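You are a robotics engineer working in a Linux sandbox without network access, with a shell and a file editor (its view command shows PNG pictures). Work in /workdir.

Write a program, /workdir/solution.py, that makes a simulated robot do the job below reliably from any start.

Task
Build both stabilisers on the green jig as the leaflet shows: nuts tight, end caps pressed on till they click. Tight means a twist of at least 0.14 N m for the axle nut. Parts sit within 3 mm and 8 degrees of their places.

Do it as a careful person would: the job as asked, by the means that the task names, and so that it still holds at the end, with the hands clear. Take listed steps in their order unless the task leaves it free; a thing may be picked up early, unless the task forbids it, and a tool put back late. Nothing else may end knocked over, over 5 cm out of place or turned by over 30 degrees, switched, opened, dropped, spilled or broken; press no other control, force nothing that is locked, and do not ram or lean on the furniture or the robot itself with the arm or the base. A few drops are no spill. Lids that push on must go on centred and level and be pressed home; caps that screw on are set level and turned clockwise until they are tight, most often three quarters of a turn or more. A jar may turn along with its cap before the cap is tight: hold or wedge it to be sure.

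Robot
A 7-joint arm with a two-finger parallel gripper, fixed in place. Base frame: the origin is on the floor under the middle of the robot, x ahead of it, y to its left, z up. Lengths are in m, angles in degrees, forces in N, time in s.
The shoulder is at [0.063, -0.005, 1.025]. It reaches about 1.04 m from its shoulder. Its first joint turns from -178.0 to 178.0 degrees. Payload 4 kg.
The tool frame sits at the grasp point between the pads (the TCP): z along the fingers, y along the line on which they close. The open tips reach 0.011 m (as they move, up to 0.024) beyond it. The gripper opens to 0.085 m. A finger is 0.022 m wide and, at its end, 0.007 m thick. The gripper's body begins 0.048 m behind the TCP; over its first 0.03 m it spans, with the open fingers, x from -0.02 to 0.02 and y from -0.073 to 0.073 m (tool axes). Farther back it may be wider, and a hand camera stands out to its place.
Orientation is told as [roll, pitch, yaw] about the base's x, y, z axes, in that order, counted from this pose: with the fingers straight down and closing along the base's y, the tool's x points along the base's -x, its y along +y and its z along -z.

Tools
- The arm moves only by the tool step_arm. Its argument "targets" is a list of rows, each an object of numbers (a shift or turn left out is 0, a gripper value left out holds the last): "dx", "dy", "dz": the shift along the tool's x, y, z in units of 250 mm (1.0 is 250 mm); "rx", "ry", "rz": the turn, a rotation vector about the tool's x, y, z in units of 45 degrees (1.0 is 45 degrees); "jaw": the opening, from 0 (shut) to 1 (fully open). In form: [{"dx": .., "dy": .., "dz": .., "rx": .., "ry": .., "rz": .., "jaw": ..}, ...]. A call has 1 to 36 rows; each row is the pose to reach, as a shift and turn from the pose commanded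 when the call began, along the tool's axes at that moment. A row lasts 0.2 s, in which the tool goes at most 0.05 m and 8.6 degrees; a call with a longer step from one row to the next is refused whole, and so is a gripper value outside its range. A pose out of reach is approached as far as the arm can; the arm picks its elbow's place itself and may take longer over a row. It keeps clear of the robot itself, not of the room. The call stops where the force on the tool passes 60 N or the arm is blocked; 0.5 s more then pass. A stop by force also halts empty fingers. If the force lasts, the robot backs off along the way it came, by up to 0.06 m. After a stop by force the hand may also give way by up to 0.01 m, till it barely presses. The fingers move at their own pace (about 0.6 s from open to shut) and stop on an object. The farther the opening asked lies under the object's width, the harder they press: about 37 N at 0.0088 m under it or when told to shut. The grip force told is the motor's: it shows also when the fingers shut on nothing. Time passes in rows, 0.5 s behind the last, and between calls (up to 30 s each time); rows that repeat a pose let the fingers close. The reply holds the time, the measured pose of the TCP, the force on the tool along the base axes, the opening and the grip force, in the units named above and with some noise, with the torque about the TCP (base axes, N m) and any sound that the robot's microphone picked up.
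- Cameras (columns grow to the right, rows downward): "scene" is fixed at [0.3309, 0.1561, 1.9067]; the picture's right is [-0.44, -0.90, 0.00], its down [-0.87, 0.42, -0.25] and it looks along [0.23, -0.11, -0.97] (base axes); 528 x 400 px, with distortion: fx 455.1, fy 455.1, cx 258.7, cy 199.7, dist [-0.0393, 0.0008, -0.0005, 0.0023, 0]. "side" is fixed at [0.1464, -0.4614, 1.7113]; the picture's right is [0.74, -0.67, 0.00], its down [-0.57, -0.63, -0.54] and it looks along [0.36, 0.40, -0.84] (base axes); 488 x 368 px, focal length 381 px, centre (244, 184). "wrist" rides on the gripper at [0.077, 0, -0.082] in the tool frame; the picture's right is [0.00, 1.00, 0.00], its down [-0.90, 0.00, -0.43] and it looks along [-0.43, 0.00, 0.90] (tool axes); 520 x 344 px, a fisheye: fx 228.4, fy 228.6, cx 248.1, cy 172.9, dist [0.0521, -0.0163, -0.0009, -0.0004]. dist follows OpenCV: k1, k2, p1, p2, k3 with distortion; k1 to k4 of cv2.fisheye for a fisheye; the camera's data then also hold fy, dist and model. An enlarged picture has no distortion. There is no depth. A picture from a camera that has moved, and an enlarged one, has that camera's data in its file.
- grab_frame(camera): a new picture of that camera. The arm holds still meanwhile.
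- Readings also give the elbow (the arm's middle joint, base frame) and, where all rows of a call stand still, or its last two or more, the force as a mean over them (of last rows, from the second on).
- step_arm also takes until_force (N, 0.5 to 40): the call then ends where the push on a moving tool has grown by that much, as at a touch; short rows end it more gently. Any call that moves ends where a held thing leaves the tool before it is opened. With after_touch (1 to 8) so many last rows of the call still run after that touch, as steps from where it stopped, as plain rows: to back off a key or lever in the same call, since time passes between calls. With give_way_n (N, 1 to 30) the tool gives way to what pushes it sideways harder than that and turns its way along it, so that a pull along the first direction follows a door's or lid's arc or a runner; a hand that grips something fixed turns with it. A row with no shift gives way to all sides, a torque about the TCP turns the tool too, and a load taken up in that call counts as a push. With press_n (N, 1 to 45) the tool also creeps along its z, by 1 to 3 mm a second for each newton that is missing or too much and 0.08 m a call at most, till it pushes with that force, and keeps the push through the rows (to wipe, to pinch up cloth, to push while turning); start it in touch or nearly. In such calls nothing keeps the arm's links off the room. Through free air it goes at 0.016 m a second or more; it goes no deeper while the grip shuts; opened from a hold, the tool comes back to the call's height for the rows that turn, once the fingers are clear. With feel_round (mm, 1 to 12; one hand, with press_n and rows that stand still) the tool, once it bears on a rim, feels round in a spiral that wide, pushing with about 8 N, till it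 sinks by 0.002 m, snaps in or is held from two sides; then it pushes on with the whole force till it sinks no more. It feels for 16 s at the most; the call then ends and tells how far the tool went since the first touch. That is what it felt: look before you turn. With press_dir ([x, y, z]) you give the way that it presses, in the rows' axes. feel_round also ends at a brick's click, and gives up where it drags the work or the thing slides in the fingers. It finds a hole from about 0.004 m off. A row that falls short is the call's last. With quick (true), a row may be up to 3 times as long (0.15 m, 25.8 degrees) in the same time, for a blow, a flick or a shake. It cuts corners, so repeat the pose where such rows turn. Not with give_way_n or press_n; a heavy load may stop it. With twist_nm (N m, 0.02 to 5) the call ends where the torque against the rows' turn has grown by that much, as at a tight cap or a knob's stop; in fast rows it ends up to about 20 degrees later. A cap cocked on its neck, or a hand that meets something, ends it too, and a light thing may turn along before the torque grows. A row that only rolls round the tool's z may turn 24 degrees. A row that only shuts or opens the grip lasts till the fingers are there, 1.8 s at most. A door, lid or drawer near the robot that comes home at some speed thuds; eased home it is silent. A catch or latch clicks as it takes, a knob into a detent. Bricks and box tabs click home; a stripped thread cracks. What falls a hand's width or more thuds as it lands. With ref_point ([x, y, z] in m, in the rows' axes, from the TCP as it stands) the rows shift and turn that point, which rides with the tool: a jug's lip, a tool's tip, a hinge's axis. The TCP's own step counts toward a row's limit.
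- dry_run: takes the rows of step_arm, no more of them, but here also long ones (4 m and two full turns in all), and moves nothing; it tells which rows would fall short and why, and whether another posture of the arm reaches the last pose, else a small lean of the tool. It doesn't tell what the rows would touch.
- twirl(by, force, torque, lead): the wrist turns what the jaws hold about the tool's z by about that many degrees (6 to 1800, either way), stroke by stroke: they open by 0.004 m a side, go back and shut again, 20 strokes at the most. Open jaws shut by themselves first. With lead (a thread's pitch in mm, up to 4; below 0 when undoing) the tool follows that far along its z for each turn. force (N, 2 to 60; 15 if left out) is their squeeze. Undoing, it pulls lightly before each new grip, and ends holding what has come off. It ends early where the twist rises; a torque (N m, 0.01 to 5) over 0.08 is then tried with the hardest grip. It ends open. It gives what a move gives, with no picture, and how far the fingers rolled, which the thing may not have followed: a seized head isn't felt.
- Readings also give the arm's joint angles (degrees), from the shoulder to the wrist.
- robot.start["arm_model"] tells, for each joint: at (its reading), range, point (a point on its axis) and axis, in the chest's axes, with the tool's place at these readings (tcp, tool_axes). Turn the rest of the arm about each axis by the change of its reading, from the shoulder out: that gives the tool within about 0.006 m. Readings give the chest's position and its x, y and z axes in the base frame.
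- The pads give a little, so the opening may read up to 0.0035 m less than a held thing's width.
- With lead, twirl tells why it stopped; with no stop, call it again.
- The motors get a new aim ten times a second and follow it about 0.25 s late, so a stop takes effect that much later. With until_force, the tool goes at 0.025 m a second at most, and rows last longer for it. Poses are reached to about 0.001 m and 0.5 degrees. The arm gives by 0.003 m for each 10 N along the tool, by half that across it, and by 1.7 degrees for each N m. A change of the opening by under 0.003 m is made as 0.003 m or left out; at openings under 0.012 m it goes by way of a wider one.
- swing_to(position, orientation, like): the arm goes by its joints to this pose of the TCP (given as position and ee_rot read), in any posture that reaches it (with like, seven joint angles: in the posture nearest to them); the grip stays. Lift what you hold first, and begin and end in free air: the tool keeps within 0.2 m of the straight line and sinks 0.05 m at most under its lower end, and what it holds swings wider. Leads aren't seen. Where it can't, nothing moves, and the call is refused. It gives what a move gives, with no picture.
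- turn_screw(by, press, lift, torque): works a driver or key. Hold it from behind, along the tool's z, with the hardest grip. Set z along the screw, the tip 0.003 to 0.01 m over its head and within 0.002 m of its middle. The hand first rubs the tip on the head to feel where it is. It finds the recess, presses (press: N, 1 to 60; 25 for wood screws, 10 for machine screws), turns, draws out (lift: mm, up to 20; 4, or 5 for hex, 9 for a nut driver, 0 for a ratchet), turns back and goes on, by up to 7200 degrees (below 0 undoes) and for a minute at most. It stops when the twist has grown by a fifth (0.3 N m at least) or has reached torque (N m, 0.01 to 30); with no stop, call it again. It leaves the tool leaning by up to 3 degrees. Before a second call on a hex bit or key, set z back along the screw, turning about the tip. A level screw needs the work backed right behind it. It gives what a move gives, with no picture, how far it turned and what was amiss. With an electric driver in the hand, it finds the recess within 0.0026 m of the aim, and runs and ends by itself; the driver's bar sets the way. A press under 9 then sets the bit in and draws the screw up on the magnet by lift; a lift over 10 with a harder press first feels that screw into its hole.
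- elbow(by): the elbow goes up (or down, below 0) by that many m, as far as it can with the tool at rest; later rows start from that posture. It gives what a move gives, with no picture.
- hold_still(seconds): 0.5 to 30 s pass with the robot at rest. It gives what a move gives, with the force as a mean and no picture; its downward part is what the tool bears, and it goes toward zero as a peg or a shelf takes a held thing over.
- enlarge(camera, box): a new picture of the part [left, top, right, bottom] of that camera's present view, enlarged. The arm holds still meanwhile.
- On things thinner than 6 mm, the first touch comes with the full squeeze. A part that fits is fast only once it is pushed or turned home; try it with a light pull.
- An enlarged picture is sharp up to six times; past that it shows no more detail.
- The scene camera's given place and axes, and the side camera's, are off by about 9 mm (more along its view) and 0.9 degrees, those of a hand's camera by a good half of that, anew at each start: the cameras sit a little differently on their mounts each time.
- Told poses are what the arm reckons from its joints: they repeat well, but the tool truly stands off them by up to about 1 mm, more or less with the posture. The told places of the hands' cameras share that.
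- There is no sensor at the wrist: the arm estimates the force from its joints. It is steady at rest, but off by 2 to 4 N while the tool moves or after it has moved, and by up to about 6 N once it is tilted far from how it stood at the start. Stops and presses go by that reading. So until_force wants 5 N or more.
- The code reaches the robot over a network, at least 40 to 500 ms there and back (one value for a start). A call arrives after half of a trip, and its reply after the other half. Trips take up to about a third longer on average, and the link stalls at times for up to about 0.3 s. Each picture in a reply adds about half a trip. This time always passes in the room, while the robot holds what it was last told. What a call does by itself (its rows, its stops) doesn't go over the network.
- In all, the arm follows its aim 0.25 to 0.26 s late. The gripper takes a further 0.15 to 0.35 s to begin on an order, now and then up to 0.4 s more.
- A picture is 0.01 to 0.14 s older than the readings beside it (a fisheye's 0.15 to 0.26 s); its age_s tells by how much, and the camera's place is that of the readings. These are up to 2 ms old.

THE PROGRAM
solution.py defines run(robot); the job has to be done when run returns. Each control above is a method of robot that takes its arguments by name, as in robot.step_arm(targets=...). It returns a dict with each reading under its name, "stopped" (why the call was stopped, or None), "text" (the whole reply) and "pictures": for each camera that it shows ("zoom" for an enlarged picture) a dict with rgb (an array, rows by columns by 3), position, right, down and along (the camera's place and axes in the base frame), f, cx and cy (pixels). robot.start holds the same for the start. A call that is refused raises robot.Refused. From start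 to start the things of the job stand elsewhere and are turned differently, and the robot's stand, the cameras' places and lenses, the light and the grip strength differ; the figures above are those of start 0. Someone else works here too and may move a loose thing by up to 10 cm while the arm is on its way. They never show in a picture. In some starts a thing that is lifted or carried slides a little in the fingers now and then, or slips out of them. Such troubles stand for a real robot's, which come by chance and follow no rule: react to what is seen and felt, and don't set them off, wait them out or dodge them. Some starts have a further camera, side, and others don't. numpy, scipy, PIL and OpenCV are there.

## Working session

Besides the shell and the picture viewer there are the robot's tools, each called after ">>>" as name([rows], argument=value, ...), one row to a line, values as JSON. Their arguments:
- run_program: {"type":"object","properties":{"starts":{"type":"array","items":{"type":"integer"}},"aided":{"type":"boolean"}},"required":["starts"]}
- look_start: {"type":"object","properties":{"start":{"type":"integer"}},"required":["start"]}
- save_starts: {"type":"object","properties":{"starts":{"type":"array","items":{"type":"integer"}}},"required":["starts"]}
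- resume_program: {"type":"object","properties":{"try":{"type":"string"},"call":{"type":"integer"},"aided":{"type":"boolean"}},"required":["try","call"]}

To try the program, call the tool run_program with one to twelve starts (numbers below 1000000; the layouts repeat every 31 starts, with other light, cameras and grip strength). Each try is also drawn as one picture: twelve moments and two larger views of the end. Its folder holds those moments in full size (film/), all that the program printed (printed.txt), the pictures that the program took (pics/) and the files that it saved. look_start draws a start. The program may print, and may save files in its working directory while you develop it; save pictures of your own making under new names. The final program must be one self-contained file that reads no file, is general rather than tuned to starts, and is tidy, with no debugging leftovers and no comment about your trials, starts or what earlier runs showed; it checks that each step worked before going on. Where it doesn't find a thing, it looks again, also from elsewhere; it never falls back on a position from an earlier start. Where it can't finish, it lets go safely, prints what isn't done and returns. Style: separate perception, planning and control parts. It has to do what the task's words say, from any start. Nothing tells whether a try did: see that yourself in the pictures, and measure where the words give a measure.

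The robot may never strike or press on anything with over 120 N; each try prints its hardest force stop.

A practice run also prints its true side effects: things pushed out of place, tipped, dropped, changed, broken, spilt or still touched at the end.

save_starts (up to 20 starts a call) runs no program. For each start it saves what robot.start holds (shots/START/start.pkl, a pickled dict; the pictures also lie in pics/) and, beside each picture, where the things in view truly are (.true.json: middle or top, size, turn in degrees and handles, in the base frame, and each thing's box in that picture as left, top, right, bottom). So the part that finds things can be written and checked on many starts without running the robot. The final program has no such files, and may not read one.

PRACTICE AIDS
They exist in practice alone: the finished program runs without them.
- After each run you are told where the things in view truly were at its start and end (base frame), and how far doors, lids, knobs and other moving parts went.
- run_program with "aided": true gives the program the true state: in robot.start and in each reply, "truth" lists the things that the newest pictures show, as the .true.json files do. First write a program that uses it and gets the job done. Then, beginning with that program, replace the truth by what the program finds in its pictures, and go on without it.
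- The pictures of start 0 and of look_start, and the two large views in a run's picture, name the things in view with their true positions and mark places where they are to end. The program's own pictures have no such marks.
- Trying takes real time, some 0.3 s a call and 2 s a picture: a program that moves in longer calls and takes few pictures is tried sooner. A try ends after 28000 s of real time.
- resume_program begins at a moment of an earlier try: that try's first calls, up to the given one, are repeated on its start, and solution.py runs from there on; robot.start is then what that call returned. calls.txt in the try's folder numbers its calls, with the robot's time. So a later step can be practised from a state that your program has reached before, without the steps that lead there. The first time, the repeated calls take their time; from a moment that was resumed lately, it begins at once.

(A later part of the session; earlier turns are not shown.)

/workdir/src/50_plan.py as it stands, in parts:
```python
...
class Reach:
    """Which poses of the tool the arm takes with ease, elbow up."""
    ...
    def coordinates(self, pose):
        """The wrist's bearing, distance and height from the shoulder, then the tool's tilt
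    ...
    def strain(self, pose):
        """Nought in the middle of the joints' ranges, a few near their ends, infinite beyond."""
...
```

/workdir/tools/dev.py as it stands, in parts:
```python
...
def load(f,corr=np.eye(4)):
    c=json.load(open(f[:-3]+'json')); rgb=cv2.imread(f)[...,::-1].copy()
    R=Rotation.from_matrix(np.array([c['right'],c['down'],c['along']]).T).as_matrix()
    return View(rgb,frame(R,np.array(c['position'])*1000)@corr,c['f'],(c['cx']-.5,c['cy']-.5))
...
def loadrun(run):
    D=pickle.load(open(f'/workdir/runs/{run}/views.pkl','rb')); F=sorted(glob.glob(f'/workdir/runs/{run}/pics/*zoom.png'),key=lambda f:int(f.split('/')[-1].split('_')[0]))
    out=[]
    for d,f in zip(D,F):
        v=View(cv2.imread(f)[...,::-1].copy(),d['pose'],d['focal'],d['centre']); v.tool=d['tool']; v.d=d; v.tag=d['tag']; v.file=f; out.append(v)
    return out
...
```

```bash
cd /workdir && cat src/50_plan.py src/60_arm.py src/70_job.py
```

```text
# ======================================================================================
# Planning
# ======================================================================================

class Reach:
    """Which poses of the tool the arm takes with ease, elbow up."""
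    UPPER_ARM, FOREARM, HAND = 420.0, 314.0, 310.0

    def __init__(self, start):
        joints = np.array(start["arm_model"]["point"])
        self.shoulder = 1000 * (np.array(start["chest position"]) + (*joints[0][:2], joints[1][2]))

    def bearing(self, point):
        return heading(point[:2] - self.shoulder[:2])

    def coordinates(self, pose):
        """The wrist's bearing, distance and height from the shoulder, then the tool's tilt
        (two values) and its roll, which is nought with the camera on the far side."""
        wrist = placed(pose, (0, 0, -self.HAND)) - self.shoulder
        axes = (turn("z", -heading(wrist)) @ pose)[:3, :3]
        tilt = swing(-UP, axes[:, 2])
        return np.r_[heading(wrist), norm(wrist[:2]), wrist[2],
                     Rotation.from_matrix(tilt).as_rotvec(degrees=True)[:2], heading(tilt.T @ axes[:, 0])]

    def pose_at(self, coordinates):
        bearing, distance, height, tilt_x, tilt_y, roll = coordinates
        return (shift(*self.shoulder) @ turn("z", bearing) @ small_motion([distance, 0, height, tilt_x, tilt_y, 0])
                @ turn("z", roll + 180) @ POINTING_DOWN @ shift(z=self.HAND))

    def strain(self, pose):
        """Nought in the middle of the joints' ranges, a few near their ends, infinite beyond."""
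        wrist = placed(pose, (0, 0, -self.HAND)) - self.shoulder
        span = norm(wrist)
        if not 295 < span < 718:
            return np.inf
        slope = np.arcsin(wrist[2] / span) - np.arccos(
            (self.FOREARM ** 2 + span ** 2 - self.UPPER_ARM ** 2) / (2 * self.FOREARM * span))
        x, y, z = (turn("y", np.degrees(slope)) @ turn("z", -heading(wrist)) @ pose)[:3, :3].T
        hinge = np.array([0, -z[2], z[1]])
        twist, bend, roll = heading(hinge[1:]), np.degrees(np.arccos(z[0])), heading((-hinge @ y, hinge @ x))
        shares = np.array([twist / 100, (bend - 62) / 50, roll / 140])
        return (shares ** 4).sum() * 3 + shares[2] ** 2 if np.abs(shares).max() < 1 else np.inf


class Terrain:
    """A height map of the bench and all that stands on it, in 1 mm cells round the jig."""
    CORNER, SIZE = np.array([-850, -550]), np.array([1700, 1000])

    def __init__(self, jig, points):
        self._to_cells = shift(*-self.CORNER, jig[2, 3]) @ inverse(jig)
        heights = np.full(self.SIZE, jig[2, 3] - PLATE_HEIGHT, np.float32)
        np.maximum.at(heights, self._cells(points), points[:, 2].astype(np.float32))
        self._maps = {0: heights}

    def _cells(self, points):
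        return tuple(np.clip(np.round(placed(self._to_cells, points)[:, :2]).astype(int), 0, self.SIZE - 1).T)

    def heights(self, points, margin):
        if margin not in self._maps:
            self._maps[margin] = cv2.dilate(self._maps[0], np.ones((2 * margin + 1,) * 2, np.uint8))
        return self._maps[margin][self._cells(points)]

    def gap(self, points, margin):
        """How far the points could sink before one comes within margin beside something."""
        return (points[:, 2] - self.heights(points, margin)).min()


@dataclass
class Grasp:
    tool: np.ndarray  # the tool's pose
    part: np.ndarray  # the part's pose in the tool's frame
    width: float
    opening: float
    direct: bool  # whether the part can be fitted from this grasp


def leaning(yaw, lean):
    """The tool pointing down with its camera towards yaw; a positive lean lowers the camera."""
    return turn("z", yaw + 180) @ POINTING_DOWN @ turn("y", -lean)


def cheapest(options, surcharge, limit=np.inf):
    """Of (cost, option) pairs, the best once surcharge(option) = (cost, result) is added."""
    best = None
    for cost, option in sorted(options, key=first):
        if cost >= limit:
            break
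        extra, result = surcharge(option)
        if cost + extra < limit:
            limit, best = cost + extra, result
    return limit, best


class Planner:
    """Chooses viewpoints, grasps, places and routes."""
    LIFT = 110.0  # the rise that has to be within reach above every grasp
    CLUTTER = 45.0  # routes stay this far above the bench, for things that are not modelled

    def __init__(self, reach, scene):
        self.reach, self.scene = reach, scene

    def viewpoint(self, mount, point, distance, roll=0.0, lean=-20.0):
        """A tool pose from which the camera sees the point, as near to roll and lean as can be."""
        options = []
        for extra_roll, extra_lean in itertools.product(range(-90, 91, 15), range(-45, 31, 5)):
            axes = leaning(self.reach.bearing(point) + roll + extra_roll, lean + extra_lean)
            pose = shift(*(point - placed(axes @ mount @ turn("x", 8), (0, 0, distance)))) @ axes
            options.append((abs(extra_roll) / 5 + abs(extra_lean) / 2, pose))
        terrain = self.scene.terrain()

        def check(tool):
            free = self.hand_gap(terrain, tool, FULL_OPENING, FULL_OPENING, margin=8) > 10
            return self.reach.strain(tool) if free else np.inf, tool

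        return cheapest(options, check)[1]

    def route(self, start, last_joint, goal, opening, load):
        """Poses on the way from start to goal, as low as the hand and its load can safely go."""
        a, b = self.reach.coordinates(start), self.reach.coordinates(goal)
        a[5] = last_joint + wrapped(a[5] - last_joint)
        count = int(max(norm(goal[:3, 3] - start[:3, 3]) / 15, np.abs(b - a)[3:].max() / 5)) + 2
        poses = [self.reach.pose_at(coordinates) for coordinates in np.linspace(a, b, count)]
        if self.scene.jig is None:
            return poses
        terrain = self.scene.terrain()
        width = int(round(opening / 5) * 5)
        body = np.vstack([finger_shape(width, width).hull[::3], hand_shape(width).hull, load])
        heights = []
        for pose in poses:
            points = placed(pose, body)
            gap = min(terrain.gap(points, 18) - 12, points[:, 2].min() - self.scene.bench - self.CLUTTER)
            heights.append(pose[2, 3] - min(gap, 0))
        heights = np.minimum(np.maximum.accumulate(heights), np.maximum.accumulate(heights[::-1])[::-1])
        return [raised(pose, height - pose[2, 3]) for pose, height in zip(poses, heights)] + [goal]

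    @staticmethod
    def hand_gap(terrain, tool, width, opening, margin=1):
        """How far the hand could sink from this pose without touching anything."""
        width, opening = int(round(width)), int(round(opening))
        return min(terrain.gap(placed(tool, finger_shape(width, opening).hull), margin),
                   terrain.gap(placed(tool, hand_shape(opening).hull), margin + 5) - 4)

    def _crowding(self, terrain, tool, width, opening):
        """Infinite where the hand would touch something, else a charge for near things."""
        for margin, charge in ((1, np.inf), (3, 6.0), (8, 2.0)):
            if self.hand_gap(terrain, tool, width, opening, margin) < 0.6:
                return charge
        return 0.0

    @staticmethod
    def _pad_places(kind, lean):
        """Where the middle of the part's grip line may lie on the pads, from the middle of
        their ends, each with a charge for how poorly they would cover that line."""
        half = np.subtract(*kind.grip) / 2
        line = placed(inverse(leaning(90, lean)), along((0, *-half), (0, *half), 0.5))
        deepest = max(np.abs(line[:, 2]).max(), 5)
        places = []
        for across, bite in itertools.product((0, -3, 3, -6, 6, -8, 8), np.arange(deepest, -3, -1)):
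            cover = np.clip((bite - line[:, 2]) / 3, 0, 1) * np.clip(10 - np.abs(line[:, 0] + across), 0, 1)
            if cover.mean() > 0.15:
                places.append((20 * (1 - cover.mean()) + abs(across) / 2, (across, bite)))
        return places

    def _attitudes(self, kind, pose):
        """The ways to turn the hand to the part, each with its cost."""
        upright = tilt_of(pose) < 30
        if kind is BRACKET:
            yaws = [90]
        elif kind is NUT and upright:
            yaws = range(30, 360, 60)
        else:
            yaws = heading(pose[2, :2]) + np.arange(0, 360, 15)
        for yaw, lean in itertools.product(yaws, range(-180, 180, 5)):
            attitude = shift(0, *np.mean(kind.grip, axis=0)) @ leaning(yaw, lean)
            tool = pose @ attitude
            tilt, skew = angle_between(tool[:3, 2], -UP), abs(90 - angle_between(tool[:3, 1], UP))
            if tilt > 66 or skew > 14 or (kind in (WHEEL, BRACKET) and not -45 <= lean <= kind.leans[1]):
                continue
            direct = kind.leans[0] <= lean <= kind.leans[1] and (upright or kind is not NUT)
            detour = 0 if direct else 40 if -65 <= lean <= 30 else 80 + abs(lean) / 2
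            tool = tool @ shift(z=-15)
            strain = max(self.reach.strain(tool), self.reach.strain(raised(tool, self.LIFT)))
            yield detour + strain + tilt / 4 + abs(lean) / 4 + skew / 2, (pose, attitude, lean, direct)

    def grasp(self, part):
        """The best grasp of a loose part, or None."""
        kind, terrain = part.kind, self.scene.terrain(without=part)
        width = 2 * kind.shape.high[1] if kind is NUT and tilt_of(part.pose) >= 30 else kind.width

        def settle(option):
            pose, attitude, lean, direct = option

            def check(choice):
                (across, bite), spare = choice
                tool = pose @ attitude @ shift(-across, 0, bite - tip_reach(width))
                grasp = Grasp(tool, inverse(tool) @ pose, width, width + spare,
                              direct and not (across and kind.leans == (0, 0)))
                return self._crowding(terrain, tool, width, grasp.opening) + 40 * (direct != grasp.direct), grasp

            return cheapest([(cost + (16 - spare) / 2, (place, spare))
                             for cost, place in self._pad_places(kind, lean) for spare in (16, 8)], check)

        poses = [part.pose] + [part.pose @ shift(z=kind.height) @ turn("x", 180)] * kind.reversible
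        return cheapest([option for pose in poses for option in self._attitudes(kind, pose)], settle)[1]

    def delivery(self, kind, grasp, seat, yaws):
        """The tool's best pose with the part on its seat, turned there by one of the yaws."""
        terrain = self.scene.terrain()

        def check(tool):
            strain = max(self.reach.strain(tool), self.reach.strain(raised(tool, self.LIFT)))
            shortfall = -self.hand_gap(terrain, tool, grasp.width + 5, grasp.width + 12)
            return strain + max(shortfall, 0), tool

        return cheapest([(0, seat @ turn("z", yaw) @ inverse(grasp.part)) for yaw in yaws], check)[1]

# ======================================================================================
# Control: the arm and its camera
# ======================================================================================

class Arm:
    """Moves the tool and keeps its latest readings."""

    def __init__(self, robot):
        self.robot = robot
        self._read(robot.start)
        self.aim = self.pose

    def _read(self, reply):
        self.pose = frame(Rotation.from_euler("xyz", reply["ee_rot"], degrees=True).as_matrix(),
                          1000 * np.array(reply["position"])) @ POINTING_DOWN
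        self.opening = 1000 * reply["grip_width"]
        self.squeeze = reply["finger_force"]
        self.force = np.array(reply["wrist_force"])
        self.joints = np.array(reply["joint angles"])
        self.stopped, self.report = reply["stopped"], reply["text"]
        self.settled = False

    def _send(self, poses, opening=None, **options):
        """One row for each pose. Tells whether the arm went all the way."""
        for start in range(0, len(poses), 36):
            rows = []
            for pose in poses[start:start + 36]:
                values = motion_values(inverse(self.aim) @ pose) / [250, 250, 250, 45, 45, 45]
                rows.append(dict(zip(("dx", "dy", "dz", "rx", "ry", "rz"), values.tolist())))
                if opening is not None:
                    rows[-1]["jaw"] = float(np.clip(opening / FULL_OPENING, 0, 1))
            self._read(self.robot.step_arm(targets=rows, **options))
            self.aim = self.pose if self.stopped or "press_n" in options else pose
            if self.stopped:
                return False
        return True

    def follow(self, path, step=40.0, turn_step=8.0, rest=0, **options):
        """Go through the poses of the path in rows no longer than step and turn_step."""
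        path = [self.aim, *path]
        legs = [motion_values(inverse(a) @ b) for a, b in zip(path, path[1:])]
        marks = np.cumsum([0] + [max(norm(leg[:3]) / step, norm(leg[3:]) / turn_step, 1e-6) for leg in legs])
        poses = []
        for mark in np.linspace(0, marks[-1], int(np.ceil(marks[-1])) + 1)[1:]:
            leg = min(np.searchsorted(marks, mark), len(legs)) - 1
            poses.append(path[leg] @ small_motion(legs[leg] * (mark - marks[leg]) / (marks[leg + 1] - marks[leg])))
        return self._send(poses + poses[-1:] * rest, **options)

    def move(self, goal, **options):
        return self.follow([goal], **options)

    def rise(self, height, **options):
        return self.move(raised(self.aim, height), **options)

    def set_jaws(self, opening):
        self._send([self.aim], opening)

    def align(self, goal, points, tolerance):
        """Go to the goal, and again until these points of the tool are true in plan."""
        for attempt in range(6):
            self.follow([goal], step=10, rest=1)
            errors = placed(goal, points) - placed(self.pose, points)
            if self.stopped or np.abs(errors * (1, 1, 0.4)).max() < tolerance + 0.03 * attempt:
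                break
            self.aim = self.aim @ small_motion(0.7 * motion_values(inverse(self.aim) @ self.pose))

    def settle(self):
        if not self.settled:
            self._read(self.robot.hold_still(seconds=0.5))
            self.settled = True


class Camera:
    """The hand camera. Its given place is off by a correction that has to be measured."""

    def __init__(self, robot, arm):
        self.robot, self.arm = robot, arm
        self.lens = robot.start["pictures"]["wrist"]
        self.given_mount = inverse(arm.pose) @ self._given_pose(self.lens)
        self.correction = np.eye(4)
        self.pictures = 0

    @staticmethod
    def _given_pose(picture):
        axes = np.array([picture["right"], picture["down"], picture["along"]]).T
        return frame(Rotation.from_matrix(axes).as_matrix(), 1000 * np.array(picture["position"]))

    @property
    def mount(self):
        return self.given_mount @ self.correction

    def _box(self, point, radius):
        """The part of the fisheye picture that holds a ball of this radius round the point."""
        local = placed(inverse(self.arm.pose @ self.mount), point)
        half = max(radius * norm(local) / local[2] ** 2, 0.19)
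        corners = local[:2] / local[2] + half * np.array([(-1, -1), (1, -1), (1, 1), (-1, 1)])
        angle = np.arctan(norm(corners, axis=1, keepdims=True))
        bent = angle * np.polyval([*self.lens["dist"][::-1], 1], angle ** 2)
        pixels = (self.lens["cx"], self.lens["cy"]) + self.lens["f"] * bent * unit(corners)
        pixels = np.sort(np.clip(pixels, 0, self.lens["rgb"].shape[1::-1]), axis=0)
        return [int(round(value)) for value in (*pixels[1], *pixels[2])]

    def look(self, point, radius):
        self.arm.settle()
        picture = self.robot.enlarge(camera="wrist", box=self._box(point, radius))["pictures"]["zoom"]
        given = self._given_pose(picture)
        self.pictures += 1
        if self.pictures <= 10:
            change = motion_values(inverse(self.arm.pose @ self.given_mount) @ given)
            self.given_mount = self.given_mount @ small_motion(change / self.pictures)
        view = View(np.asarray(picture["rgb"]), given @ self.correction, picture["f"],
                    (picture["cx"] - 0.5, picture["cy"] - 0.5))
        view.tool = given @ inverse(self.given_mount)
        opening = int(round(self.arm.opening))
        view.screens = [(finger_shape(opening, opening), view.tool)]
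        return view



# ======================================================================================
# The job
# ======================================================================================

class Mishap(Exception):
    """Something went wrong that another try may mend."""


class GiveUp(Exception):
    """The job cannot be finished."""


class Cell:
    """The arm, its camera and what is known of the scene, with the ways of looking round it."""

    def __init__(self, robot):
        self.arm = Arm(robot)
        self.camera = Camera(robot, self.arm)
        self.scene = Scene()
        self.planner = Planner(Reach(robot.start), self.scene)
        self.load = np.zeros((0, 3))

    def travel(self, goal, **options):
        arm = self.arm
        path = self.planner.route(arm.aim, arm.joints[-1], goal, arm.opening, self.load)
        return arm.follow(path, step=30 if len(self.load) else 45, **options)

    def view_from(self, point, distance, roll=0.0, lean=-20.0):
        self.travel(self.planner.viewpoint(self.camera.mount, point, distance, roll, lean), opening=FULL_OPENING)

    def find_jig(self):
        reach = self.planner.reach
        self.arm.rise(max(reach.shoulder[2] + 50 - self.arm.aim[2, 3], 1))
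        start = reach.bearing(self.arm.pose[:3, 3])
        for bearing in start + np.array([0, -35, 35, -70, 70, -105, 105]):
            self.travel(shift(*reach.shoulder) @ turn("z", bearing) @ shift(380, 0, 55) @ leaning(0, -35))
            jig = find_jig(self.camera.look(placed(self.arm.pose @ self.camera.mount, (0, -20, 400)), 500))
            if jig is not None:
                self.scene.jig = jig
                return
        raise GiveUp("the jig was not found")

    def calibrate(self):
        scene, sightings = self.scene, []
        sockets = [scene.jig @ shift(x, y) for x, y in SOCKETS]
        for number, distance, roll, lean in [(0, 200, 80, 0), (0, 200, 0, -30), (0, 280, -80, -10),
                                             (1, 200, -80, 0), (1, 280, 0, 0), (1, 200, 80, -25)]:
            self.view_from(sockets[number][:3, 3], distance, roll, lean)
            for seen in (number,) if roll else (0, 1):
                view = self.camera.look(sockets[seen][:3, 3], 40)
                pose = slide([view], SOCKET, sockets[seen], 24, 1)[1]
                support, pose = refine([view], SOCKET, pose, (9, 9, 9, 1, 1, 5), reach=2)
                if support > 0.55:
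                    sightings.append((view, seen, pose))
        self.camera.correction, scene.sockets, misfit = calibrate(sightings)
        scene.jig = frame(scene.sockets[0][:3, :3], np.mean(scene.sockets, axis=0)[:3, 3]) @ shift(y=-SOCKETS[0][1])
        return len(sightings), misfit

    def survey(self):
        jig, views = self.scene.jig, []
        for x in range(500, -501, -200):
            point = placed(jig, (x, -90, -PLATE_HEIGHT))
            self.view_from(point, 400, wrapped(heading(jig[:3, 1]) - self.planner.reach.bearing(point)), -15)
            views += [self.camera.look(placed(jig, (x, y, -PLATE_HEIGHT)), 130) for y in (-180, 10)]
        return views
```

```bash
cd /workdir && cat exp/devhead.py exp/mlib.py exp/m1.py exp/s1.py tools/dev.py tools/lg.sh tools/show.py tools/truth.py
```

```text
import pickle as _pk, time as _time, sys as _sys
_LOG=open('log.txt','w'); _T0=_time.time()
np.set_printoptions(precision=2,suppress=True,linewidth=200)
def log(*a): print(f'[{_time.time()-_T0:.0f}]',*a,file=_LOG,flush=True)
_VIEWS=[]
_look=Camera.look
def _look2(self,*a,tag=None,**k):
    v=_look(self,*a,**k); f=_sys._getframe(1)
    while f.f_code.co_name in('look','<lambda>','_w'): f=f.f_back
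    v.n=len(_VIEWS)
    _VIEWS.append(dict(pose=v.pose,tool=v.tool,focal=v.focal,centre=v.centre,tag=tag or f.f_code.co_name,args=a,opening=self.arm.opening,joints=self.arm.joints,corr=self.correction))
    _pk.dump(_VIEWS,open('views.pkl','wb'))
    return v
Camera.look=_look2

def said(arm): return ' | '.join(l for l in arm.report.split('\n') if not l.startswith(('position','ee_rot','elbow','chest','joints allow')))
class X:
    def __init__(s,robot):
        s.robot=robot; s.arm=Arm(robot); s.cam=Camera(robot,s.arm); s.scene=Scene(); s.plan=Planner(Reach(robot.start),s.scene); s.load=np.zeros((0,3))
    def travel(s,goal,**k):
        a=s.arm
        ok=a.follow(s.plan.route(a.aim,a.joints[6],goal,a.opening,s.load),step=30 if len(s.load) else 45,**k)
        if not ok: log('TRAVEL STOP',said(a))
    def setup(s):
        T=s.robot.start['truth']; sc=s.scene
        tp=lambda t: shift(*(1000*np.array(t['centre'])))@turn('z',t['yaw'])
        J=tp([t for t in T if 'jig' in t['name']][0]); J[2,3]=762; sc.jig=J
        K={k.name:k for k,_ in STEPS}
        for t in T:
            n=t['name'].split()[-1]
            if n in K: sc.loose.append(Part(K[n],tp(t)@shift(*-K[n].shape.middle)))
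            if n=='bracket':
                B=tp(t); B[2,3]=752; side=int(np.sign(placed(inverse(J),B[:3,3])[0])); sc.boards.append((board_shape(side),B@shift(135*side,-9)))
        S=[J@shift(x,y) for x,y in SOCKETS]; G=[]
        for n,roll,lean,dist in [(0,80,0,200),(0,0,-35,200),(0,-80,-10,280),(1,-80,0,200),(1,0,0,280),(1,80,-25,200)]:
            s.travel(s.plan.viewpoint(s.cam.mount,S[n][:3,3],dist,roll,lean))
            for m in ((0,1) if roll==0 else (n,)):
                v=s.cam.look(S[m][:3,3],35,tag='cal'); q0,P=slide(v,SOCKET,S[m],15,.7); q,P=refine([v],SOCKET,P,[5,5,5,1,1,5]); G.append((v,m,P)); log(n,m,q0,q,s.arm.joints)
        s.cam.correction,sc.sockets,e=calibrate(G); log('cal',motion_values(s.cam.correction),e,[motion_values(inverse(J)@p) for p in sc.sockets])
        sc.jig=frame(sc.sockets[0][:3,:3],(sc.sockets[0]+sc.sockets[1])[:3,3]/2)@shift(0,48)
    def pick(s,p):
        a=s.arm; k=p.kind; g=s.plan.grasp(p); big=k in(WHEEL,BRACKET)
        s.travel(raised(g.tool,100 if big else 60),opening=85)
        v=s.cam.look(p.middle,k.shape.radius+8,tag='pre '+k.name)
        H=[p.pose@turn('z',y) for y in (range(0,60,10) if k is NUT else (0,))]
        m,P=max((slide(v,k.shape,h,8,.6) for h in H),key=lambda r:r[0])
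        q,P=refine([v],k.shape,P,[3,3,.1,.02,.02,10*(k in(NUT,BRACKET))] if k is not WHEEL else [5,5,5,5,5,0],reach=1.5 if k is not WHEEL else 4)
        log('pre',k.name,m,q,motion_values(inverse(p.pose)@P)); p.pose=P
        g=s.plan.grasp(p); log(' grasp',s.plan.reach.coordinates(g.tool),g.part[:3,3],g.opening,g.direct)
        s.travel(raised(g.tool,45),opening=g.opening); a.align(raised(g.tool,6),[[0,0,20]],.4)
        a.rise(-6,until_force=8); log(' at',motion_values(inverse(g.tool)@a.pose),a.stopped)
        a.set_jaws(0); log(' shut',said(a))
        s.scene.loose.remove(p); s.load=placed(g.part,k.shape.hull[::10])
        a.rise(30,step=10)
        return g
    def inhand(s,k,g,extra=None):
        P=s.arm.pose@g.part; c=placed(P,k.shape.middle); r=k.shape.radius+4
        if extra is not None: c,r=(c+extra)/2,r+12
        v=s.cam.look(c,r,tag='held '+k.name); P=v.tool@g.part
        q,P=refine([v],k.shape,P,[2,.5,2,.5,3,5*(k in(NUT,BRACKET))],v.tool[:3,:3],reach=1.5)
        if k is BOLT:
            v=s.cam.look(P[:3,3],15,tag='head'); P=turned_to_head([v],P,np.arange(-8,8,.5))
        new=inverse(v.tool)@P; log(' held',q,new[:3,3]-g.part[:3,3],motion_values(new@inverse(g.part))[3:]); g.part=new
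        return v
    def put(s,k,g,n,z):
        a=s.arm; S=s.scene.sockets[n]; top=S[2,3]+(SOCKET_HEIGHT if k is BOLT else BOLT_LENGTH)
        seat=raised(S,z)
        if k is not BOLT: seat[:2,3]=s.tips[n][:2,3]
        yaws=range(0,360,60) if k is BOLT else [0] if k is BRACKET else range(0,360,10)
        tool=s.plan.delivery(k,g,seat,yaws); seat=tool@g.part; up=top-seat[2,3]
        s.travel(raised(tool,up+30)); v=s.inhand(k,g,s.tips[n][:3,3] if k not in(BOLT,WHEEL,BRACKET) else None)
        if k not in(BOLT,WHEEL):
            v.screens.append((k.shape,v.tool@g.part)); q,P=refine([v],BOLT_TIP,s.tips[n],[2,2,.01,0,0,0]); log(' tip',q,P[:3,3]-s.tips[n][:3,3])
            if q>.4: s.tips[n]=P; seat[:2,3]=P[:2,3]
        if not k.period: seat=frame(levelled(tool@g.part)[:3,:3],seat[:3,3])
        tool=seat@inverse(g.part)
        pts=placed(g.part,[[0,0,0]]+[[0,130,60]]*(k is BRACKET))
        a.align(raised(tool,up+2.5),pts,.3); log(' aligned',placed(a.pose,pts)-placed(raised(tool,up+2.5),pts))
        stop=max(0,1.0-s.plan.hand_gap(s.scene.terrain(),tool,g.width+5,g.width+12))
        def bottom(): return (a.pose@g.part)[2,3]-S[2,3]
        if k is NUT:
            a.rise(-8,step=1,until_force=6); log(' nut touch',bottom(),said(a)); s.inhand(k,g)
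            for i in range(6):
                a._read(s.robot.twirl(by=1800,lead=1.5,torque=.25)); a.aim=a.pose; log(' twirl',bottom(),said(a))
                s.cam.look(placed(S,[0,0,78]),20,tag='twirl')
                if a.stopped or 'no stop' not in a.report and i>2: break
        elif k is CAP:
            a.rise(-15,step=1,until_force=6); log(' cap touch',bottom(),said(a))
            a._send([a.aim]*10,press_n=30); log(' cap press',bottom(),said(a)); s.inhand(k,g)
        else:
            for rim in [top]+[S[2,3]+46.6]*(k is WHEEL):
                up=rim-seat[2,3]
                tests=s.tests.get(k,[]) if rim!=top or k is not WHEEL else []
                for i,(dx,dy,dr) in enumerate(tests+[(0,0,0),(0,0,0),(.4,0,0),(-.4,0,0),(0,.4,0),(0,-.4,0)]):
                    a.rise(tool[2,3]+up+1.5-a.aim[2,3],step=5)
                    a.align(raised(tool,up+1.5)@shift(dx,dy)@turn('z',dr),pts,.25); e0=placed(inverse(tool)@a.pose,pts)-pts
                    a.rise(-5.5,step=.7,rest=1); e=placed(inverse(tool)@a.pose,pts)-pts; d=rim-S[2,3]-bottom()
                    log('  try',(dx,dy,dr),e0[:,:2].ravel(),e[:,:2].ravel(),'depth %.1f'%d,a.force)
                    if d>2.8 and i>=len(tests): break
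                else: s.inhand(k,g); raise SystemExit
            a.rise(z+stop-bottom(),until_force=8)
            log(' down',bottom(),'want',z+stop,said(a))
            if bottom()>z+stop+2.5: s.inhand(k,g)
        a.set_jaws(g.width+12); s.load=np.zeros((0,3))
        a.rise(S[2,3]+BOLT_LENGTH+50-a.aim[2,3]+50*(k is BRACKET)); a.set_jaws(85)
        v=s.cam.look(placed(S,[0,0,max(50,z)]),50 if k in (BOLT,BUSH,WHEEL) else 110 if k is BRACKET else 25,tag='after '+k.name)
        s.scene.fitted.append(Part(k,seat))
        if k is not CAP:
            m,P=slide(v,BOLT_TIP,s.tips[n],5,.4); q,P=refine([v],BOLT_TIP,P,[2,2,.01,0,0,0]); log(' tip after',m,q,P[:3,3]-S[:3,3]); s.tips[n]=P
def run(robot):
    x=X(robot); x.setup(); sc=x.scene; x.tips=[raised(S,BOLT_LENGTH) for S in sc.sockets]
    x.tests={BOLT:[(0,0,0)]*3+[(.6,0,0),(-.6,0,0),(0,.6,0),(0,-.6,0),(1.1,0,0),(-1.1,0,0),(0,1.1,0),(0,-1.1,0),(0,0,3),(0,0,-3),(0,0,6),(0,0,-6)]}
    for k,z in STEPS:
        if k is CAP:
            for jx in (-200,200,-400,400):
                P=placed(sc.jig,[jx,-150,-10]); x.travel(x.plan.viewpoint(x.cam.mount,P,400)); v=x.cam.look(P,170,tag='caps'); c=v.rgb.astype(int)
                n,_,st,cen=cv2.connectedComponentsWithStats(((c[...,0]>2.5*c[...,1])&(c[...,0]>90)&(c[...,2]>.6*c[...,1])).astype(np.uint8))
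                for i in range(1,n):
                    if 300<st[i,4]<1500:
                        Q=v.on_plane(cen[i],np.array([0,0,749.])); h=sc.terrain().heights(Q[None],1)[0]; Q=v.on_plane(cen[i],np.array([0,0,h+9.])); sc.loose.append(Part(CAP,shift(*Q)@shift(z=-9)))
                if any(p.kind is CAP for p in sc.loose): break
        c=[p for p in sc.loose if p.kind is k]
        p=min(c,key=lambda p:norm(p.middle[:2]-[60,0]))
        x.put(k,x.pick(p),0,z)
def run(robot):
    _pk.dump(robot.start.get('truth'),open('truth.pkl','wb'))
    c=Cell(robot); c.find_jig(); J=c.scene.jig; log(c.calibrate(),motion_values(c.camera.correction),motion_values(inverse(J)@c.scene.jig),c.scene.jig[:3,3],(inverse(c.scene.sockets[0])@c.scene.sockets[1])[:3,3])
    _pk.dump(c.scene.jig,open('jig.pkl','wb'))
    c.survey()
    c.arm.set_jaws(0); log(c.arm.squeeze); c.camera.look(placed(c.arm.pose,[0,0,10]),25,tag='fing')
import glob,json,os,pickle,sys
for f in sorted(glob.glob('/workdir/src/*.py')):
    exec(compile(open(f).read(),f,'exec'))
np.set_printoptions(precision=2,suppress=True,linewidth=170)
def load(f,corr=np.eye(4)):
    c=json.load(open(f[:-3]+'json')); rgb=cv2.imread(f)[...,::-1].copy()
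    R=Rotation.from_matrix(np.array([c['right'],c['down'],c['along']]).T).as_matrix()
    return View(rgb,frame(R,np.array(c['position'])*1000)@corr,c['f'],(c['cx']-.5,c['cy']-.5))
def overlay(view,items,k=1,text=None,screened=True):
    im=cv2.resize(view.rgb[...,::-1].copy(),None,fx=k,fy=k,interpolation=cv2.INTER_CUBIC)
    for shape,pose in items:
        o=Outline(view,shape,pose,screened)
        if len(o.points)==0: continue
        px,_=o.drawn(pose); _,_,off,cl=o.measure(pose,3)
        for p,a,c in zip(px,off,cl):
            q=np.round((p+.5)*k-.5).astype(int)
            cv2.circle(im,(int(q[0]),int(q[1])),1 if k>=1 else 0,(0,255,0) if abs(a)<1.8 and c>.4 else (255,0,255),-1)
    if text: cv2.putText(im,text,(3,14),0,.45,(0,255,255),1)
    return im
def sheet(ims,out,cols=4):
    h=max(i.shape[0] for i in ims);w=max(i.shape[1] for i in ims)
    M=np.zeros((h*((len(ims)+cols-1)//cols),w*min(cols,len(ims)),3),np.uint8)
    for k,i in enumerate(ims): M[k//cols*h:k//cols*h+i.shape[0],k%cols*w:k%cols*w+i.shape[1]]=i
    cv2.imwrite(out,M)
def loadrun(run):
    D=pickle.load(open(f'/workdir/runs/{run}/views.pkl','rb')); F=sorted(glob.glob(f'/workdir/runs/{run}/pics/*zoom.png'),key=lambda f:int(f.split('/')[-1].split('_')[0]))
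    out=[]
    for d,f in zip(D,F):
        v=View(cv2.imread(f)[...,::-1].copy(),d['pose'],d['focal'],d['centre']); v.tool=d['tool']; v.d=d; v.tag=d['tag']; v.file=f; out.append(v)
    return out
def truth_pose(t):
    return shift(*(1000*np.array(t['centre'])))@turn('z',t['yaw'])
def calib006(run):
    V=loadrun(run); T=pickle.load(open(f'/workdir/runs/{run}/truth.pkl','rb'))
    j=[t for t in T if 'jig' in t['name']][0]
    J=shift(1000*j['centre'][0],1000*j['centre'][1],762)@turn('z',j['yaw'])
    D=[]
    for i,v in enumerate([v for v in V if v.tag=='cal']):
        m,P=slide(v,SOCKET,J@shift(*SOCKETS[i%2],7.5),15,.7); q,P=refine([v],SOCKET,P,[5,5,5,1,1,5])
        o=Outline(v,SOCKET,P); px,n,off,cl=o.measure(P,3); k=(cl>.5)&(abs(off)<1.5)
        D.append((v,v.pose.copy(),o.points[k],px[k],n[k],i%2))
    def res(x):
        out=[]
        for v,p0,pts,px,n,i in D:
            v.pose=p0@small_motion(x[:6]); P=J@shift(*x[6:9])@turn('z',x[9])@shift(x[10]*(2*i-1),-48,7.5)
            out.append(((v.project(placed(P,pts))-px)*n).sum(1)*v.pixel_size(P[:3,3])); v.pose=p0
        return np.concatenate(out)
    o=least_squares(res,np.r_[np.zeros(10),72])
    print(run,o.x,np.sqrt(np.mean(o.fun**2)))
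    for v in V: v.pose=v.pose@small_motion(o.x[:6])
    return V,T,J@shift(*o.x[6:9])@turn('z',o.x[9])
from scipy.spatial import cKDTree
def fitdims(make,x0,cases,slack=[3,3,3,2,2,5],iters=4,reach=6):
    x=np.array(x0,float); poses=[c[1] for c in cases]
    for it in range(iters):
        S=make(*x); obs=[]
        for i,(vs,_) in enumerate(cases):
            q,poses[i]=refine(vs,S,poses[i],slack)
            for v in vs:
                o=Outline(v,S,poses[i]); px,n,off,cl=o.measure(poses[i],reach if it<iters-2 else 3); obs.append((v,i,px[cl>.5]))
        def res(y):
            S=make(*y[:len(x)]); out=[]
            for v,i,px in obs:
                P=shift(*y[len(x)+3*i:len(x)+3*i+3])@poses[i]
                d,n=Outline(v,S,P,False).drawn(P); k=cKDTree(d).query(px)[1]
                out.append(np.abs(((px-d[k])*n[k]).sum(1)))
            return np.r_[np.concatenate(out),(y[:len(x)]-x0)*.3]
        y0=np.r_[x,np.zeros(3*len(cases))]
        def jac(y):
            r=res(y); return np.array([np.clip((res(y+.01*e)-r)/.01,-20,20) for e in np.eye(len(y))]).T
        o=least_squares(res,y0,jac,loss='soft_l1',f_scale=.7,max_nfev=5); x=o.x[:len(x)]
        poses=[shift(*o.x[len(x)+3*i:len(x)+3*i+3])@p for i,p in enumerate(poses)]
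    return x,poses
def run006(s):
    C=pickle.load(open('/workdir/tmp/cal006.pkl','rb'))[s]; V=loadrun(f'006_start{s}')
    for v,d in zip(V,C[0]): v.pose=d['pose']
    return V,pickle.load(open(f'/workdir/runs/006_start{s}/truth.pkl','rb')),C[1]
S11=(31,32,33,36,37,38,41,44,45,46,49)
def run011(s):
    r=f'011_start{s}'; L=lambda n:pickle.load(open(f'/workdir/runs/{r}/{n}.pkl','rb'))
    return [v for v in loadrun(r) if v.tag=='survey'],L('truth'),L('jig')
#!/bin/sh
# lg.sh run [from [to]]
sed -n "${2:-1},${3:-\$}p" /workdir/runs/$1/log.txt | sed -E 's/([0-9]\.[0-9]{2})[0-9]+/\1/g; s/\| joint angles: \[[^]]*\]//; s/; the commanded pose[^|]*//; s/\| mean force: \[[^]]*\]//' | tr -s ' '
exec(open('/workdir/tools/dev.py').read())
import re
# show.py pattern scale cols run[:a:b]...
pat,k,cols=sys.argv[1],float(sys.argv[2]),int(sys.argv[3]); ims=[]
for r in sys.argv[4:]:
    r,*ab=r.split(':'); ab=[int(x) for x in ab] or [0,9999]
    for i,v in enumerate(loadrun(r)):
        if re.search(pat,v.tag) and ab[0]<=i<=ab[-1]:
            im=cv2.resize(v.rgb[...,::-1],None,fx=k,fy=k,interpolation=cv2.INTER_AREA); cv2.putText(im,f'{i} {v.tag}',(3,14),0,.45,(0,255,255),1); ims.append(im)
sheet(ims,'/workdir/tmp/a.png',cols)
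import json,glob,sys
def truth(s):
    T={}
    for f in sorted(glob.glob(f'/workdir/shots/{s}/pics/*.true.json')):
        for t in json.load(open(f))['things']:
            T[(t['name'],tuple(t['centre']))]=t
    return [T[k] for k in sorted(T)]
if __name__=='__main__':
    import collections
    names=sys.argv[1].split(',')
    for s in range(20):
        T=truth(s)
        print(s,len(T),' | '.join(f"{t['name'].split()[-1]} {t['centre']} {t['yaw']:.0f} {t['tilt']}" for t in T if t['name'].split()[-1] in names))
```

```bash
cd /workdir && ls runs runs/011_start49 && cat runs/011_start49/calls.txt | cut -c1-200 | head -80; cat runs/011_start49/log.txt | head -30
```

```text
runs:
002_start0
003_start0
004_start0
004_start12
004_start17
004_start3
005_start0
005_start3
006_start10
006_start13
006_start15
006_start19
006_start7
007_start3
008_start3
008_start9
009_start12
009_start3
009_start9
010_start3
010_start9
011_start31
011_start32
011_start33
011_start36
011_start37
011_start38
011_start41
011_start44
011_start45
011_start46
011_start49

runs/011_start49:
calls.txt
film
film.png
jig.pkl
log.txt
pics
printed.txt
solution.py
truth.pkl
views.pkl
1 1.3 s step_arm
2 6.5 s step_arm
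3 7.6 s hold_still
4 7.7 s enlarge
5 12.4 s step_arm
6 13.5 s hold_still
7 13.6 s enlarge
8 16.6 s step_arm
9 17.7 s hold_still
10 17.8 s enlarge
11 18.0 s enlarge
12 21.0 s step_arm
13 22.1 s hold_still
14 22.2 s enlarge
15 23.8 s step_arm
16 24.9 s hold_still
17 25.0 s enlarge
18 28.0 s step_arm
19 29.1 s hold_still
20 29.3 s enlarge
21 29.5 s enlarge
22 32.5 s step_arm
23 33.6 s hold_still
24 33.8 s enlarge
25 36.1 s step_arm
26 37.2 s hold_still
27 37.4 s enlarge
28 37.5 s enlarge
29 39.2 s step_arm
30 40.4 s hold_still
31 40.5 s enlarge
32 40.7 s enlarge
33 42.6 s step_arm
34 43.7 s hold_still
35 43.8 s enlarge
36 44.0 s enlarge
37 46.1 s step_arm
38 47.2 s hold_still
39 47.3 s enlarge
40 47.5 s enlarge
41 48.5 s step_arm
42 49.6 s hold_still
43 49.7 s enlarge
44 49.9 s enlarge
45 50.8 s step_arm
46 51.9 s hold_still
47 52.1 s enlarge
48 52.3 s enlarge
49 54.1 s step_arm
50 55.3 s hold_still
51 55.4 s enlarge
[36] (8, np.float64(0.05119625250468776)) [-5.39 -0.68  0.65 -0.22  0.05  0.4 ] [-4.7  -1.3   2.69  0.   -0.   -0.39] [566.46 120.53 761.38] [144.06   0.     0.16]
[64] 18.6
```

```bash
cd /workdir && cat > tmp/t.py <<'E'
exec(open('/workdir/tools/dev.py').read())
st=pickle.load(open('shots/18/start.pkl','rb'))
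R=Reach(st); print(R.shoulder, st['arm_model']['range'])
for r in ('011_start49','011_start31'):
  for v in loadrun(r):
    print(v.tag,v.d['joints'],R.coordinates(v.tool),round(R.strain(v.tool),1),v.tool[:3,3])
E
python tmp/t.py; cat runs/011_start49/printed.txt
```

```text
[  60.     0.  1024.7] [[-175.0, 175.0], [-126.0, 126.0], [-175.0, 175.0], [2.0, 145.0], [-175.0, 175.0], [-117.0, 117.0], [-175.0, 175.0]]
find_jig [-127.    16.  -140.9  121.    21.7   37.8  -18.7] [  5.95 201.85 308.73   0.27 -35.1    0.45] 0.2 [ 437.9   40.8 1079.8]
calibrate [-140.3  -39.4 -143.6   91.4  -26.6   57.9  106.9] [ 20.18 492.07 154.     0.13  -0.16  81.91] 0.7 [522.43 170.69 868.7 ]
calibrate [-128.   -29.6 -134.4  123.   -60.9   27.1   61.8] [ 22.06 336.69 121.95   0.11 -19.96   0.18] 2.8 [469.92 166.75 855.28]
calibrate [-128.   -29.6 -134.4  123.   -60.9   27.1   61.8] [ 22.07 336.58 121.99   0.09 -19.97   0.16] 2.8 [469.87 166.71 855.33]
calibrate [-110.9  -54.1  -96.1   85.9  -46.7   80.3  -44.7] [ 31.37 488.99 223.95 -10.04  -0.13 -89.27] 1.1 [506.25 208.71 943.4 ]
calibrate [-133.7  -54.5 -103.2   97.4  -54.9   74.9  -32.5] [  7.42 461.08 153.88  -0.13   0.15 -82.  ] 0.7 [516.52  58.78 868.58]
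calibrate [-140.1  -40.  -115.7   89.5  -37.1   74.    34.9] [  5.35 468.86 229.87  -0.04  -0.22   0.  ] 0.0 [528.02  43.58 944.57]
calibrate [-140.1  -40.  -115.7   89.5  -37.1   74.    34.9] [  5.34 468.79 229.98  -0.05  -0.22  -0.  ] 0.0 [527.96  43.5  944.68]
calibrate [-175.4  -43.1 -138.6   98.8  -52.9   71.3  145.6] [-18.61 469.45 107.8   24.28   5.81 103.95] 2.7 [516.62 -19.55 851.46]
survey [-175.3  -62.4  -85.    89.4  -75.2  107.7  128.3] [-34.72 477.62 210.2   18.04  -1.72  78.41] 0.9 [ 514.8  -198.33  940.29]
survey [-175.3  -62.4  -85.    89.4  -75.2  107.7  128.3] [-34.72 477.65 210.21  18.04  -1.72  78.42] 0.9 [ 514.8  -198.33  940.29]
survey [-147.3  -49.2  -72.1  122.6  -57.6   95.4  137. ] [-26.62 284.45 217.3   17.51  -4.2   70.2 ] 0.8 [376.03 -54.15 947.19]
survey [-147.3  -49.2  -72.1  122.6  -57.6   95.4  137. ] [-26.62 284.42 217.29  17.52  -4.21  70.2 ] 0.8 [376.04 -54.15 947.19]
survey [-108.7  -54.7  -33.5  142.6  -38.8  101.1  132. ] [  7.5  116.51 223.51  12.36 -13.37  36.33] inf [237.46  89.68 953.73]
survey [-108.7  -54.7  -33.5  142.6  -38.8  101.1  132. ] [  7.5  116.53 223.52  12.36 -13.37  36.33] inf [237.45  89.68 953.74]
survey [-62.7 -77.1 -17.7 138.9 -39.1 117.6  84.4] [ 92.3  150.03 230.08 -12.17 -12.95 -48.74] inf [115.95 221.38 959.56]
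survey [-62.7 -77.1 -17.7 138.9 -39.1 117.6  84.4] [ 92.3  150.04 230.08 -12.17 -12.95 -48.75] inf [115.95 221.39 959.56]
survey [-62.7 -77.3 -17.7 138.7 -39.3 117.9  84.1] [ 92.48 150.98 230.18 -12.21 -12.9  -48.93] inf [115.45 222.28 959.66]
survey [-62.7 -77.3 -17.7 138.7 -39.3 117.9  84.1] [ 92.48 150.99 230.18 -12.21 -12.9  -48.94] inf [115.45 222.28 959.66]
survey [-62.7 -77.3 -17.7 138.7 -39.3 117.9  84.1] [ 92.48 151.01 230.19 -12.22 -12.89 -48.94] inf [115.45 222.27 959.66]
survey [-62.7 -77.3 -17.7 138.7 -39.3 117.9  84.1] [ 92.49 151.01 230.18 -12.22 -12.89 -48.94] inf [115.46 222.27 959.66]
fing [-62.7 -77.3 -17.7 138.7 -39.3 117.9  84.1] [ 92.49 151.   230.18 -12.22 -12.9  -48.94] inf [115.46 222.28 959.66]
find_jig [ 62.2 -13.1  -0.1 121.9  -1.1  36.3   1.6] [ 62.62 202.29 309.05   0.5  -34.9    0.54] 0.2 [ 232.3  338.3 1079.5]
find_jig [ 42.2 -13.7  11.2 122.2   6.5  36.4  -6.4] [ 27.73 202.14 308.94   0.42 -35.02   0.42] 0.2 [ 395.4   178.74 1079.78]
calibrate [16.4 44.8  7.9 73.5 -6.3 62.  86.2] [ 12.45 574.44 150.74  -0.07  -0.06  81.54] 0.7 [621.33 123.58 865.44]
calibrate [ 29.6  32.   22.3 109.9 -32.6  22.8  30.1] [ 14.08 417.27 119.35  -0.09 -20.19   0.21] 1.5 [568.64 127.1  853.1 ]
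calibrate [ 29.6  32.   22.3 109.9 -32.6  22.8  30.1] [ 14.09 417.27 119.4   -0.1  -20.2    0.2 ] 1.5 [568.65 127.1  853.16]
calibrate [ 48.8  48.8  57.9  70.5 -31.2  76.  -62.5] [ 22.07 566.94 220.22 -10.14  -0.62 -87.98] 1.0 [609.02 163.64 939.79]
calibrate [ 27.9  51.   52.8  78.7 -41.1  70.1 -52.1] [  1.36 557.04 150.7   -0.13  -0.19 -81.6 ] 0.7 [617.96  12.57 865.4 ]
calibrate [ 17.8  43.   37.   68.7 -24.8  76.2  17. ] [ -0.36 569.65 227.12  -0.11   0.23  -0.1 ] 0.0 [628.4   -4.11 941.83]
calibrate [ 17.8  43.   37.   68.7 -24.8  76.2  17. ] [ -0.35 569.66 227.12  -0.11   0.22  -0.1 ] 0.0 [628.43  -4.09 941.82]
calibrate [-17.   46.8   5.8  79.1 -32.6  63.5 118. ] [-20.04 561.89 105.12  24.61   4.24  99.65] 2.0 [611.18 -63.75 848.8 ]
survey [-34.   42.   32.5  52.2 -34.   82.8  60. ] [-47.24 586.44 311.81  11.03 -10.32  47.36] 0.2 [ 538.94 -431.04 1037.22]
survey [-34.   42.   32.5  52.2 -34.   82.8  60. ] [-47.24 586.44 311.81  11.03 -10.32  47.36] 0.2 [ 538.94 -431.04 1037.22]
survey [ -7.3  23.6  34.8  83.8 -24.7  66.   46.6] [-30.2  460.39 311.09   7.55 -13.09  30.31] 0.1 [ 538.75 -231.89 1036.52]
survey [ -7.3  23.6  34.8  83.8 -24.7  66.   46.6] [-30.2  460.38 311.18   7.55 -13.1   30.31] 0.1 [ 538.76 -231.89 1036.61]
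survey [ 19.8  15.   31.8  94.5 -12.2  58.6  15.3] [ -4.5  402.11 312.29   1.08 -14.69   4.57] 0.0 [ 539.69  -31.95 1037.18]
survey [ 19.8  15.   31.8  94.5 -12.2  58.6  15.3] [ -4.5  402.11 312.29   1.08 -14.69   4.57] 0.0 [ 539.69  -31.95 1037.18]
survey [ 43.7  19.   29.   89.2  -5.2  59.7 -15.1] [ 23.01 431.91 311.21  -6.11 -13.91 -22.98] 0.0 [ 538.78  167.83 1036.75]
survey [ 43.7  19.   29.   89.2  -5.2  59.7 -15.1] [ 23.01 431.93 311.23  -6.11 -13.9  -22.98] 0.0 [ 538.77  167.82 1036.75]
survey [ 57.1  34.5  28.1  64.8  -7.1  71.6 -33.6] [ 42.85 542.94 311.59 -10.44 -10.93 -42.93] 0.1 [ 538.85  368.12 1037.02]
survey [ 57.1  34.5  28.1  64.8  -7.1  71.6 -33.6] [ 42.85 542.94 311.59 -10.44 -10.93 -42.93] 0.1 [ 538.85  368.12 1037.02]
survey [ 70.7  51.9  29.8  36.8  -3.1  80.  -54.2] [ 62.39 640.57 281.99 -22.01 -11.6  -62.33] 0.4 [ 487.33  568.   1025.46]
survey [ 70.7  51.9  29.8  36.8  -3.1  80.  -54.2] [ 62.39 640.57 282.09 -22.01 -11.6  -62.33] 0.4 [ 487.33  568.   1025.56]
fing [ 70.7  51.9  29.8  36.8  -3.1  80.  -54.2] [ 62.39 640.59 281.99 -22.02 -11.59 -62.33] 0.4 [ 487.33  567.99 1025.46]
```

```bash
cd /workdir && cat > tmp/t.py <<'E'
exec(open('/workdir/tools/dev.py').read())
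for s in range(20):
    st=pickle.load(open(f'shots/{s}/start.pkl','rb'))
    print(s,st['joint angles'],st['position'],st['ee_rot'],list(st['pictures']))
E
python tmp/t.py
```

```text
0 [32.9, 14.3, -10.9, 94.0, 2.8, 72.0, 135.7] [0.3587, 0.2645, 1.0263] [0.0, 0.0, 0.0] ['scene', 'wrist', 'side']
1 [83.8, 20.3, 0.1, 85.7, 0.0, 73.8, 96.4] [0.1079, 0.447, 1.0231] [0.2, -0.1, 0.1] ['scene', 'wrist', 'side']
2 [36.9, 10.6, -7.2, 94.8, 1.4, 74.7, 135.7] [0.3369, 0.2586, 1.046] [0.0, 0.0, 0.0] ['scene', 'wrist', 'side']
3 [61.5, 21.5, 0.2, 87.3, 0.0, 71.3, 118.6] [0.275, 0.3971, 1.0059] [0.0, 0.0, 0.0] ['scene', 'wrist', 'side']
4 [30.4, 26.5, -10.6, 73.4, 4.8, 80.4, 139.2] [0.455, 0.2973, 1.0413] [0.0, -0.1, -0.1] ['scene', 'wrist', 'side']
5 [93.6, 25.0, -16.2, 82.5, 7.0, 73.7, 69.6] [-0.0566, 0.4563, 1.0094] [-0.1, 0.0, 0.0] ['scene', 'wrist', 'side']
6 [-46.8, 29.2, -88.7, 91.0, 29.2, 88.5, 137.4] [0.4157, 0.0632, 1.0804] [0.0, 0.0, -0.1] ['scene', 'wrist', 'side']
7 [-12.0, 26.9, -47.0, 90.0, 20.4, 71.9, 141.7] [0.472, 0.145, 0.9972] [0.1, 0.0, 0.0] ['scene', 'wrist', 'side']
8 [36.4, 15.1, -7.9, 83.5, 1.8, 81.8, 135.4] [0.3663, 0.2828, 1.0757] [0.0, 0.4, -0.3] ['scene', 'wrist', 'side']
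9 [-21.6, 16.8, -49.2, 103.4, 13.9, 65.9, 148.0] [0.4073, 0.108, 0.9934] [0.0, -0.1, 0.0] ['scene', 'wrist', 'side']
10 [-37.1, 24.4, -63.7, 90.1, 22.2, 79.4, 151.3] [0.4575, 0.0447, 1.0452] [0.0, 0.0, 0.0] ['scene', 'wrist', 'side']
11 [22.3, 27.1, -16.3, 75.6, 7.5, 78.4, 141.6] [0.4753, 0.2634, 1.0282] [0.0, 0.0, 0.0] ['scene', 'wrist', 'side']
12 [78.2, 21.3, -4.6, 88.7, 1.8, 70.1, 96.9] [0.1253, 0.4421, 1.0006] [-0.1, 0.0, 0.0] ['scene', 'wrist', 'side']
13 [45.8, 12.7, -6.0, 84.1, 1.3, 83.3, 128.1] [0.3155, 0.3118, 1.0891] [0.0, 0.0, 0.0] ['scene', 'wrist', 'side']
14 [59.3, 17.0, -1.0, 87.8, 0.2, 75.1, 119.6] [0.2717, 0.3711, 1.0372] [0.1, 0.0, 0.0] ['scene', 'wrist', 'side']
15 [69.0, 20.4, -1.6, 92.3, 0.6, 67.2, 109.3] [0.2066, 0.4111, 0.9884] [0.1, 0.0, 0.1] ['scene', 'wrist', 'side']
16 [61.4, 16.9, -0.2, 86.1, 0.1, 77.0, 118.4] [0.2636, 0.3768, 1.0474] [0.0, -0.1, 0.0] ['scene', 'wrist', 'side']
17 [-21.8, 36.9, -60.0, 77.0, 31.6, 83.6, 143.8] [0.5358, 0.0895, 1.023] [-0.1, 0.0, 0.1] ['scene', 'wrist', 'side']
18 [71.3, 17.5, 2.7, 78.9, -0.8, 83.6, 111.6] [0.2135, 0.4117, 1.0816] [0.0, 0.0, 0.2] ['scene', 'wrist', 'side']
19 [-24.1, 24.0, -63.6, 87.3, 21.5, 82.1, 139.6] [0.4407, 0.1319, 1.0609] [0.1, 0.1, 0.1] ['scene', 'wrist', 'side']
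```

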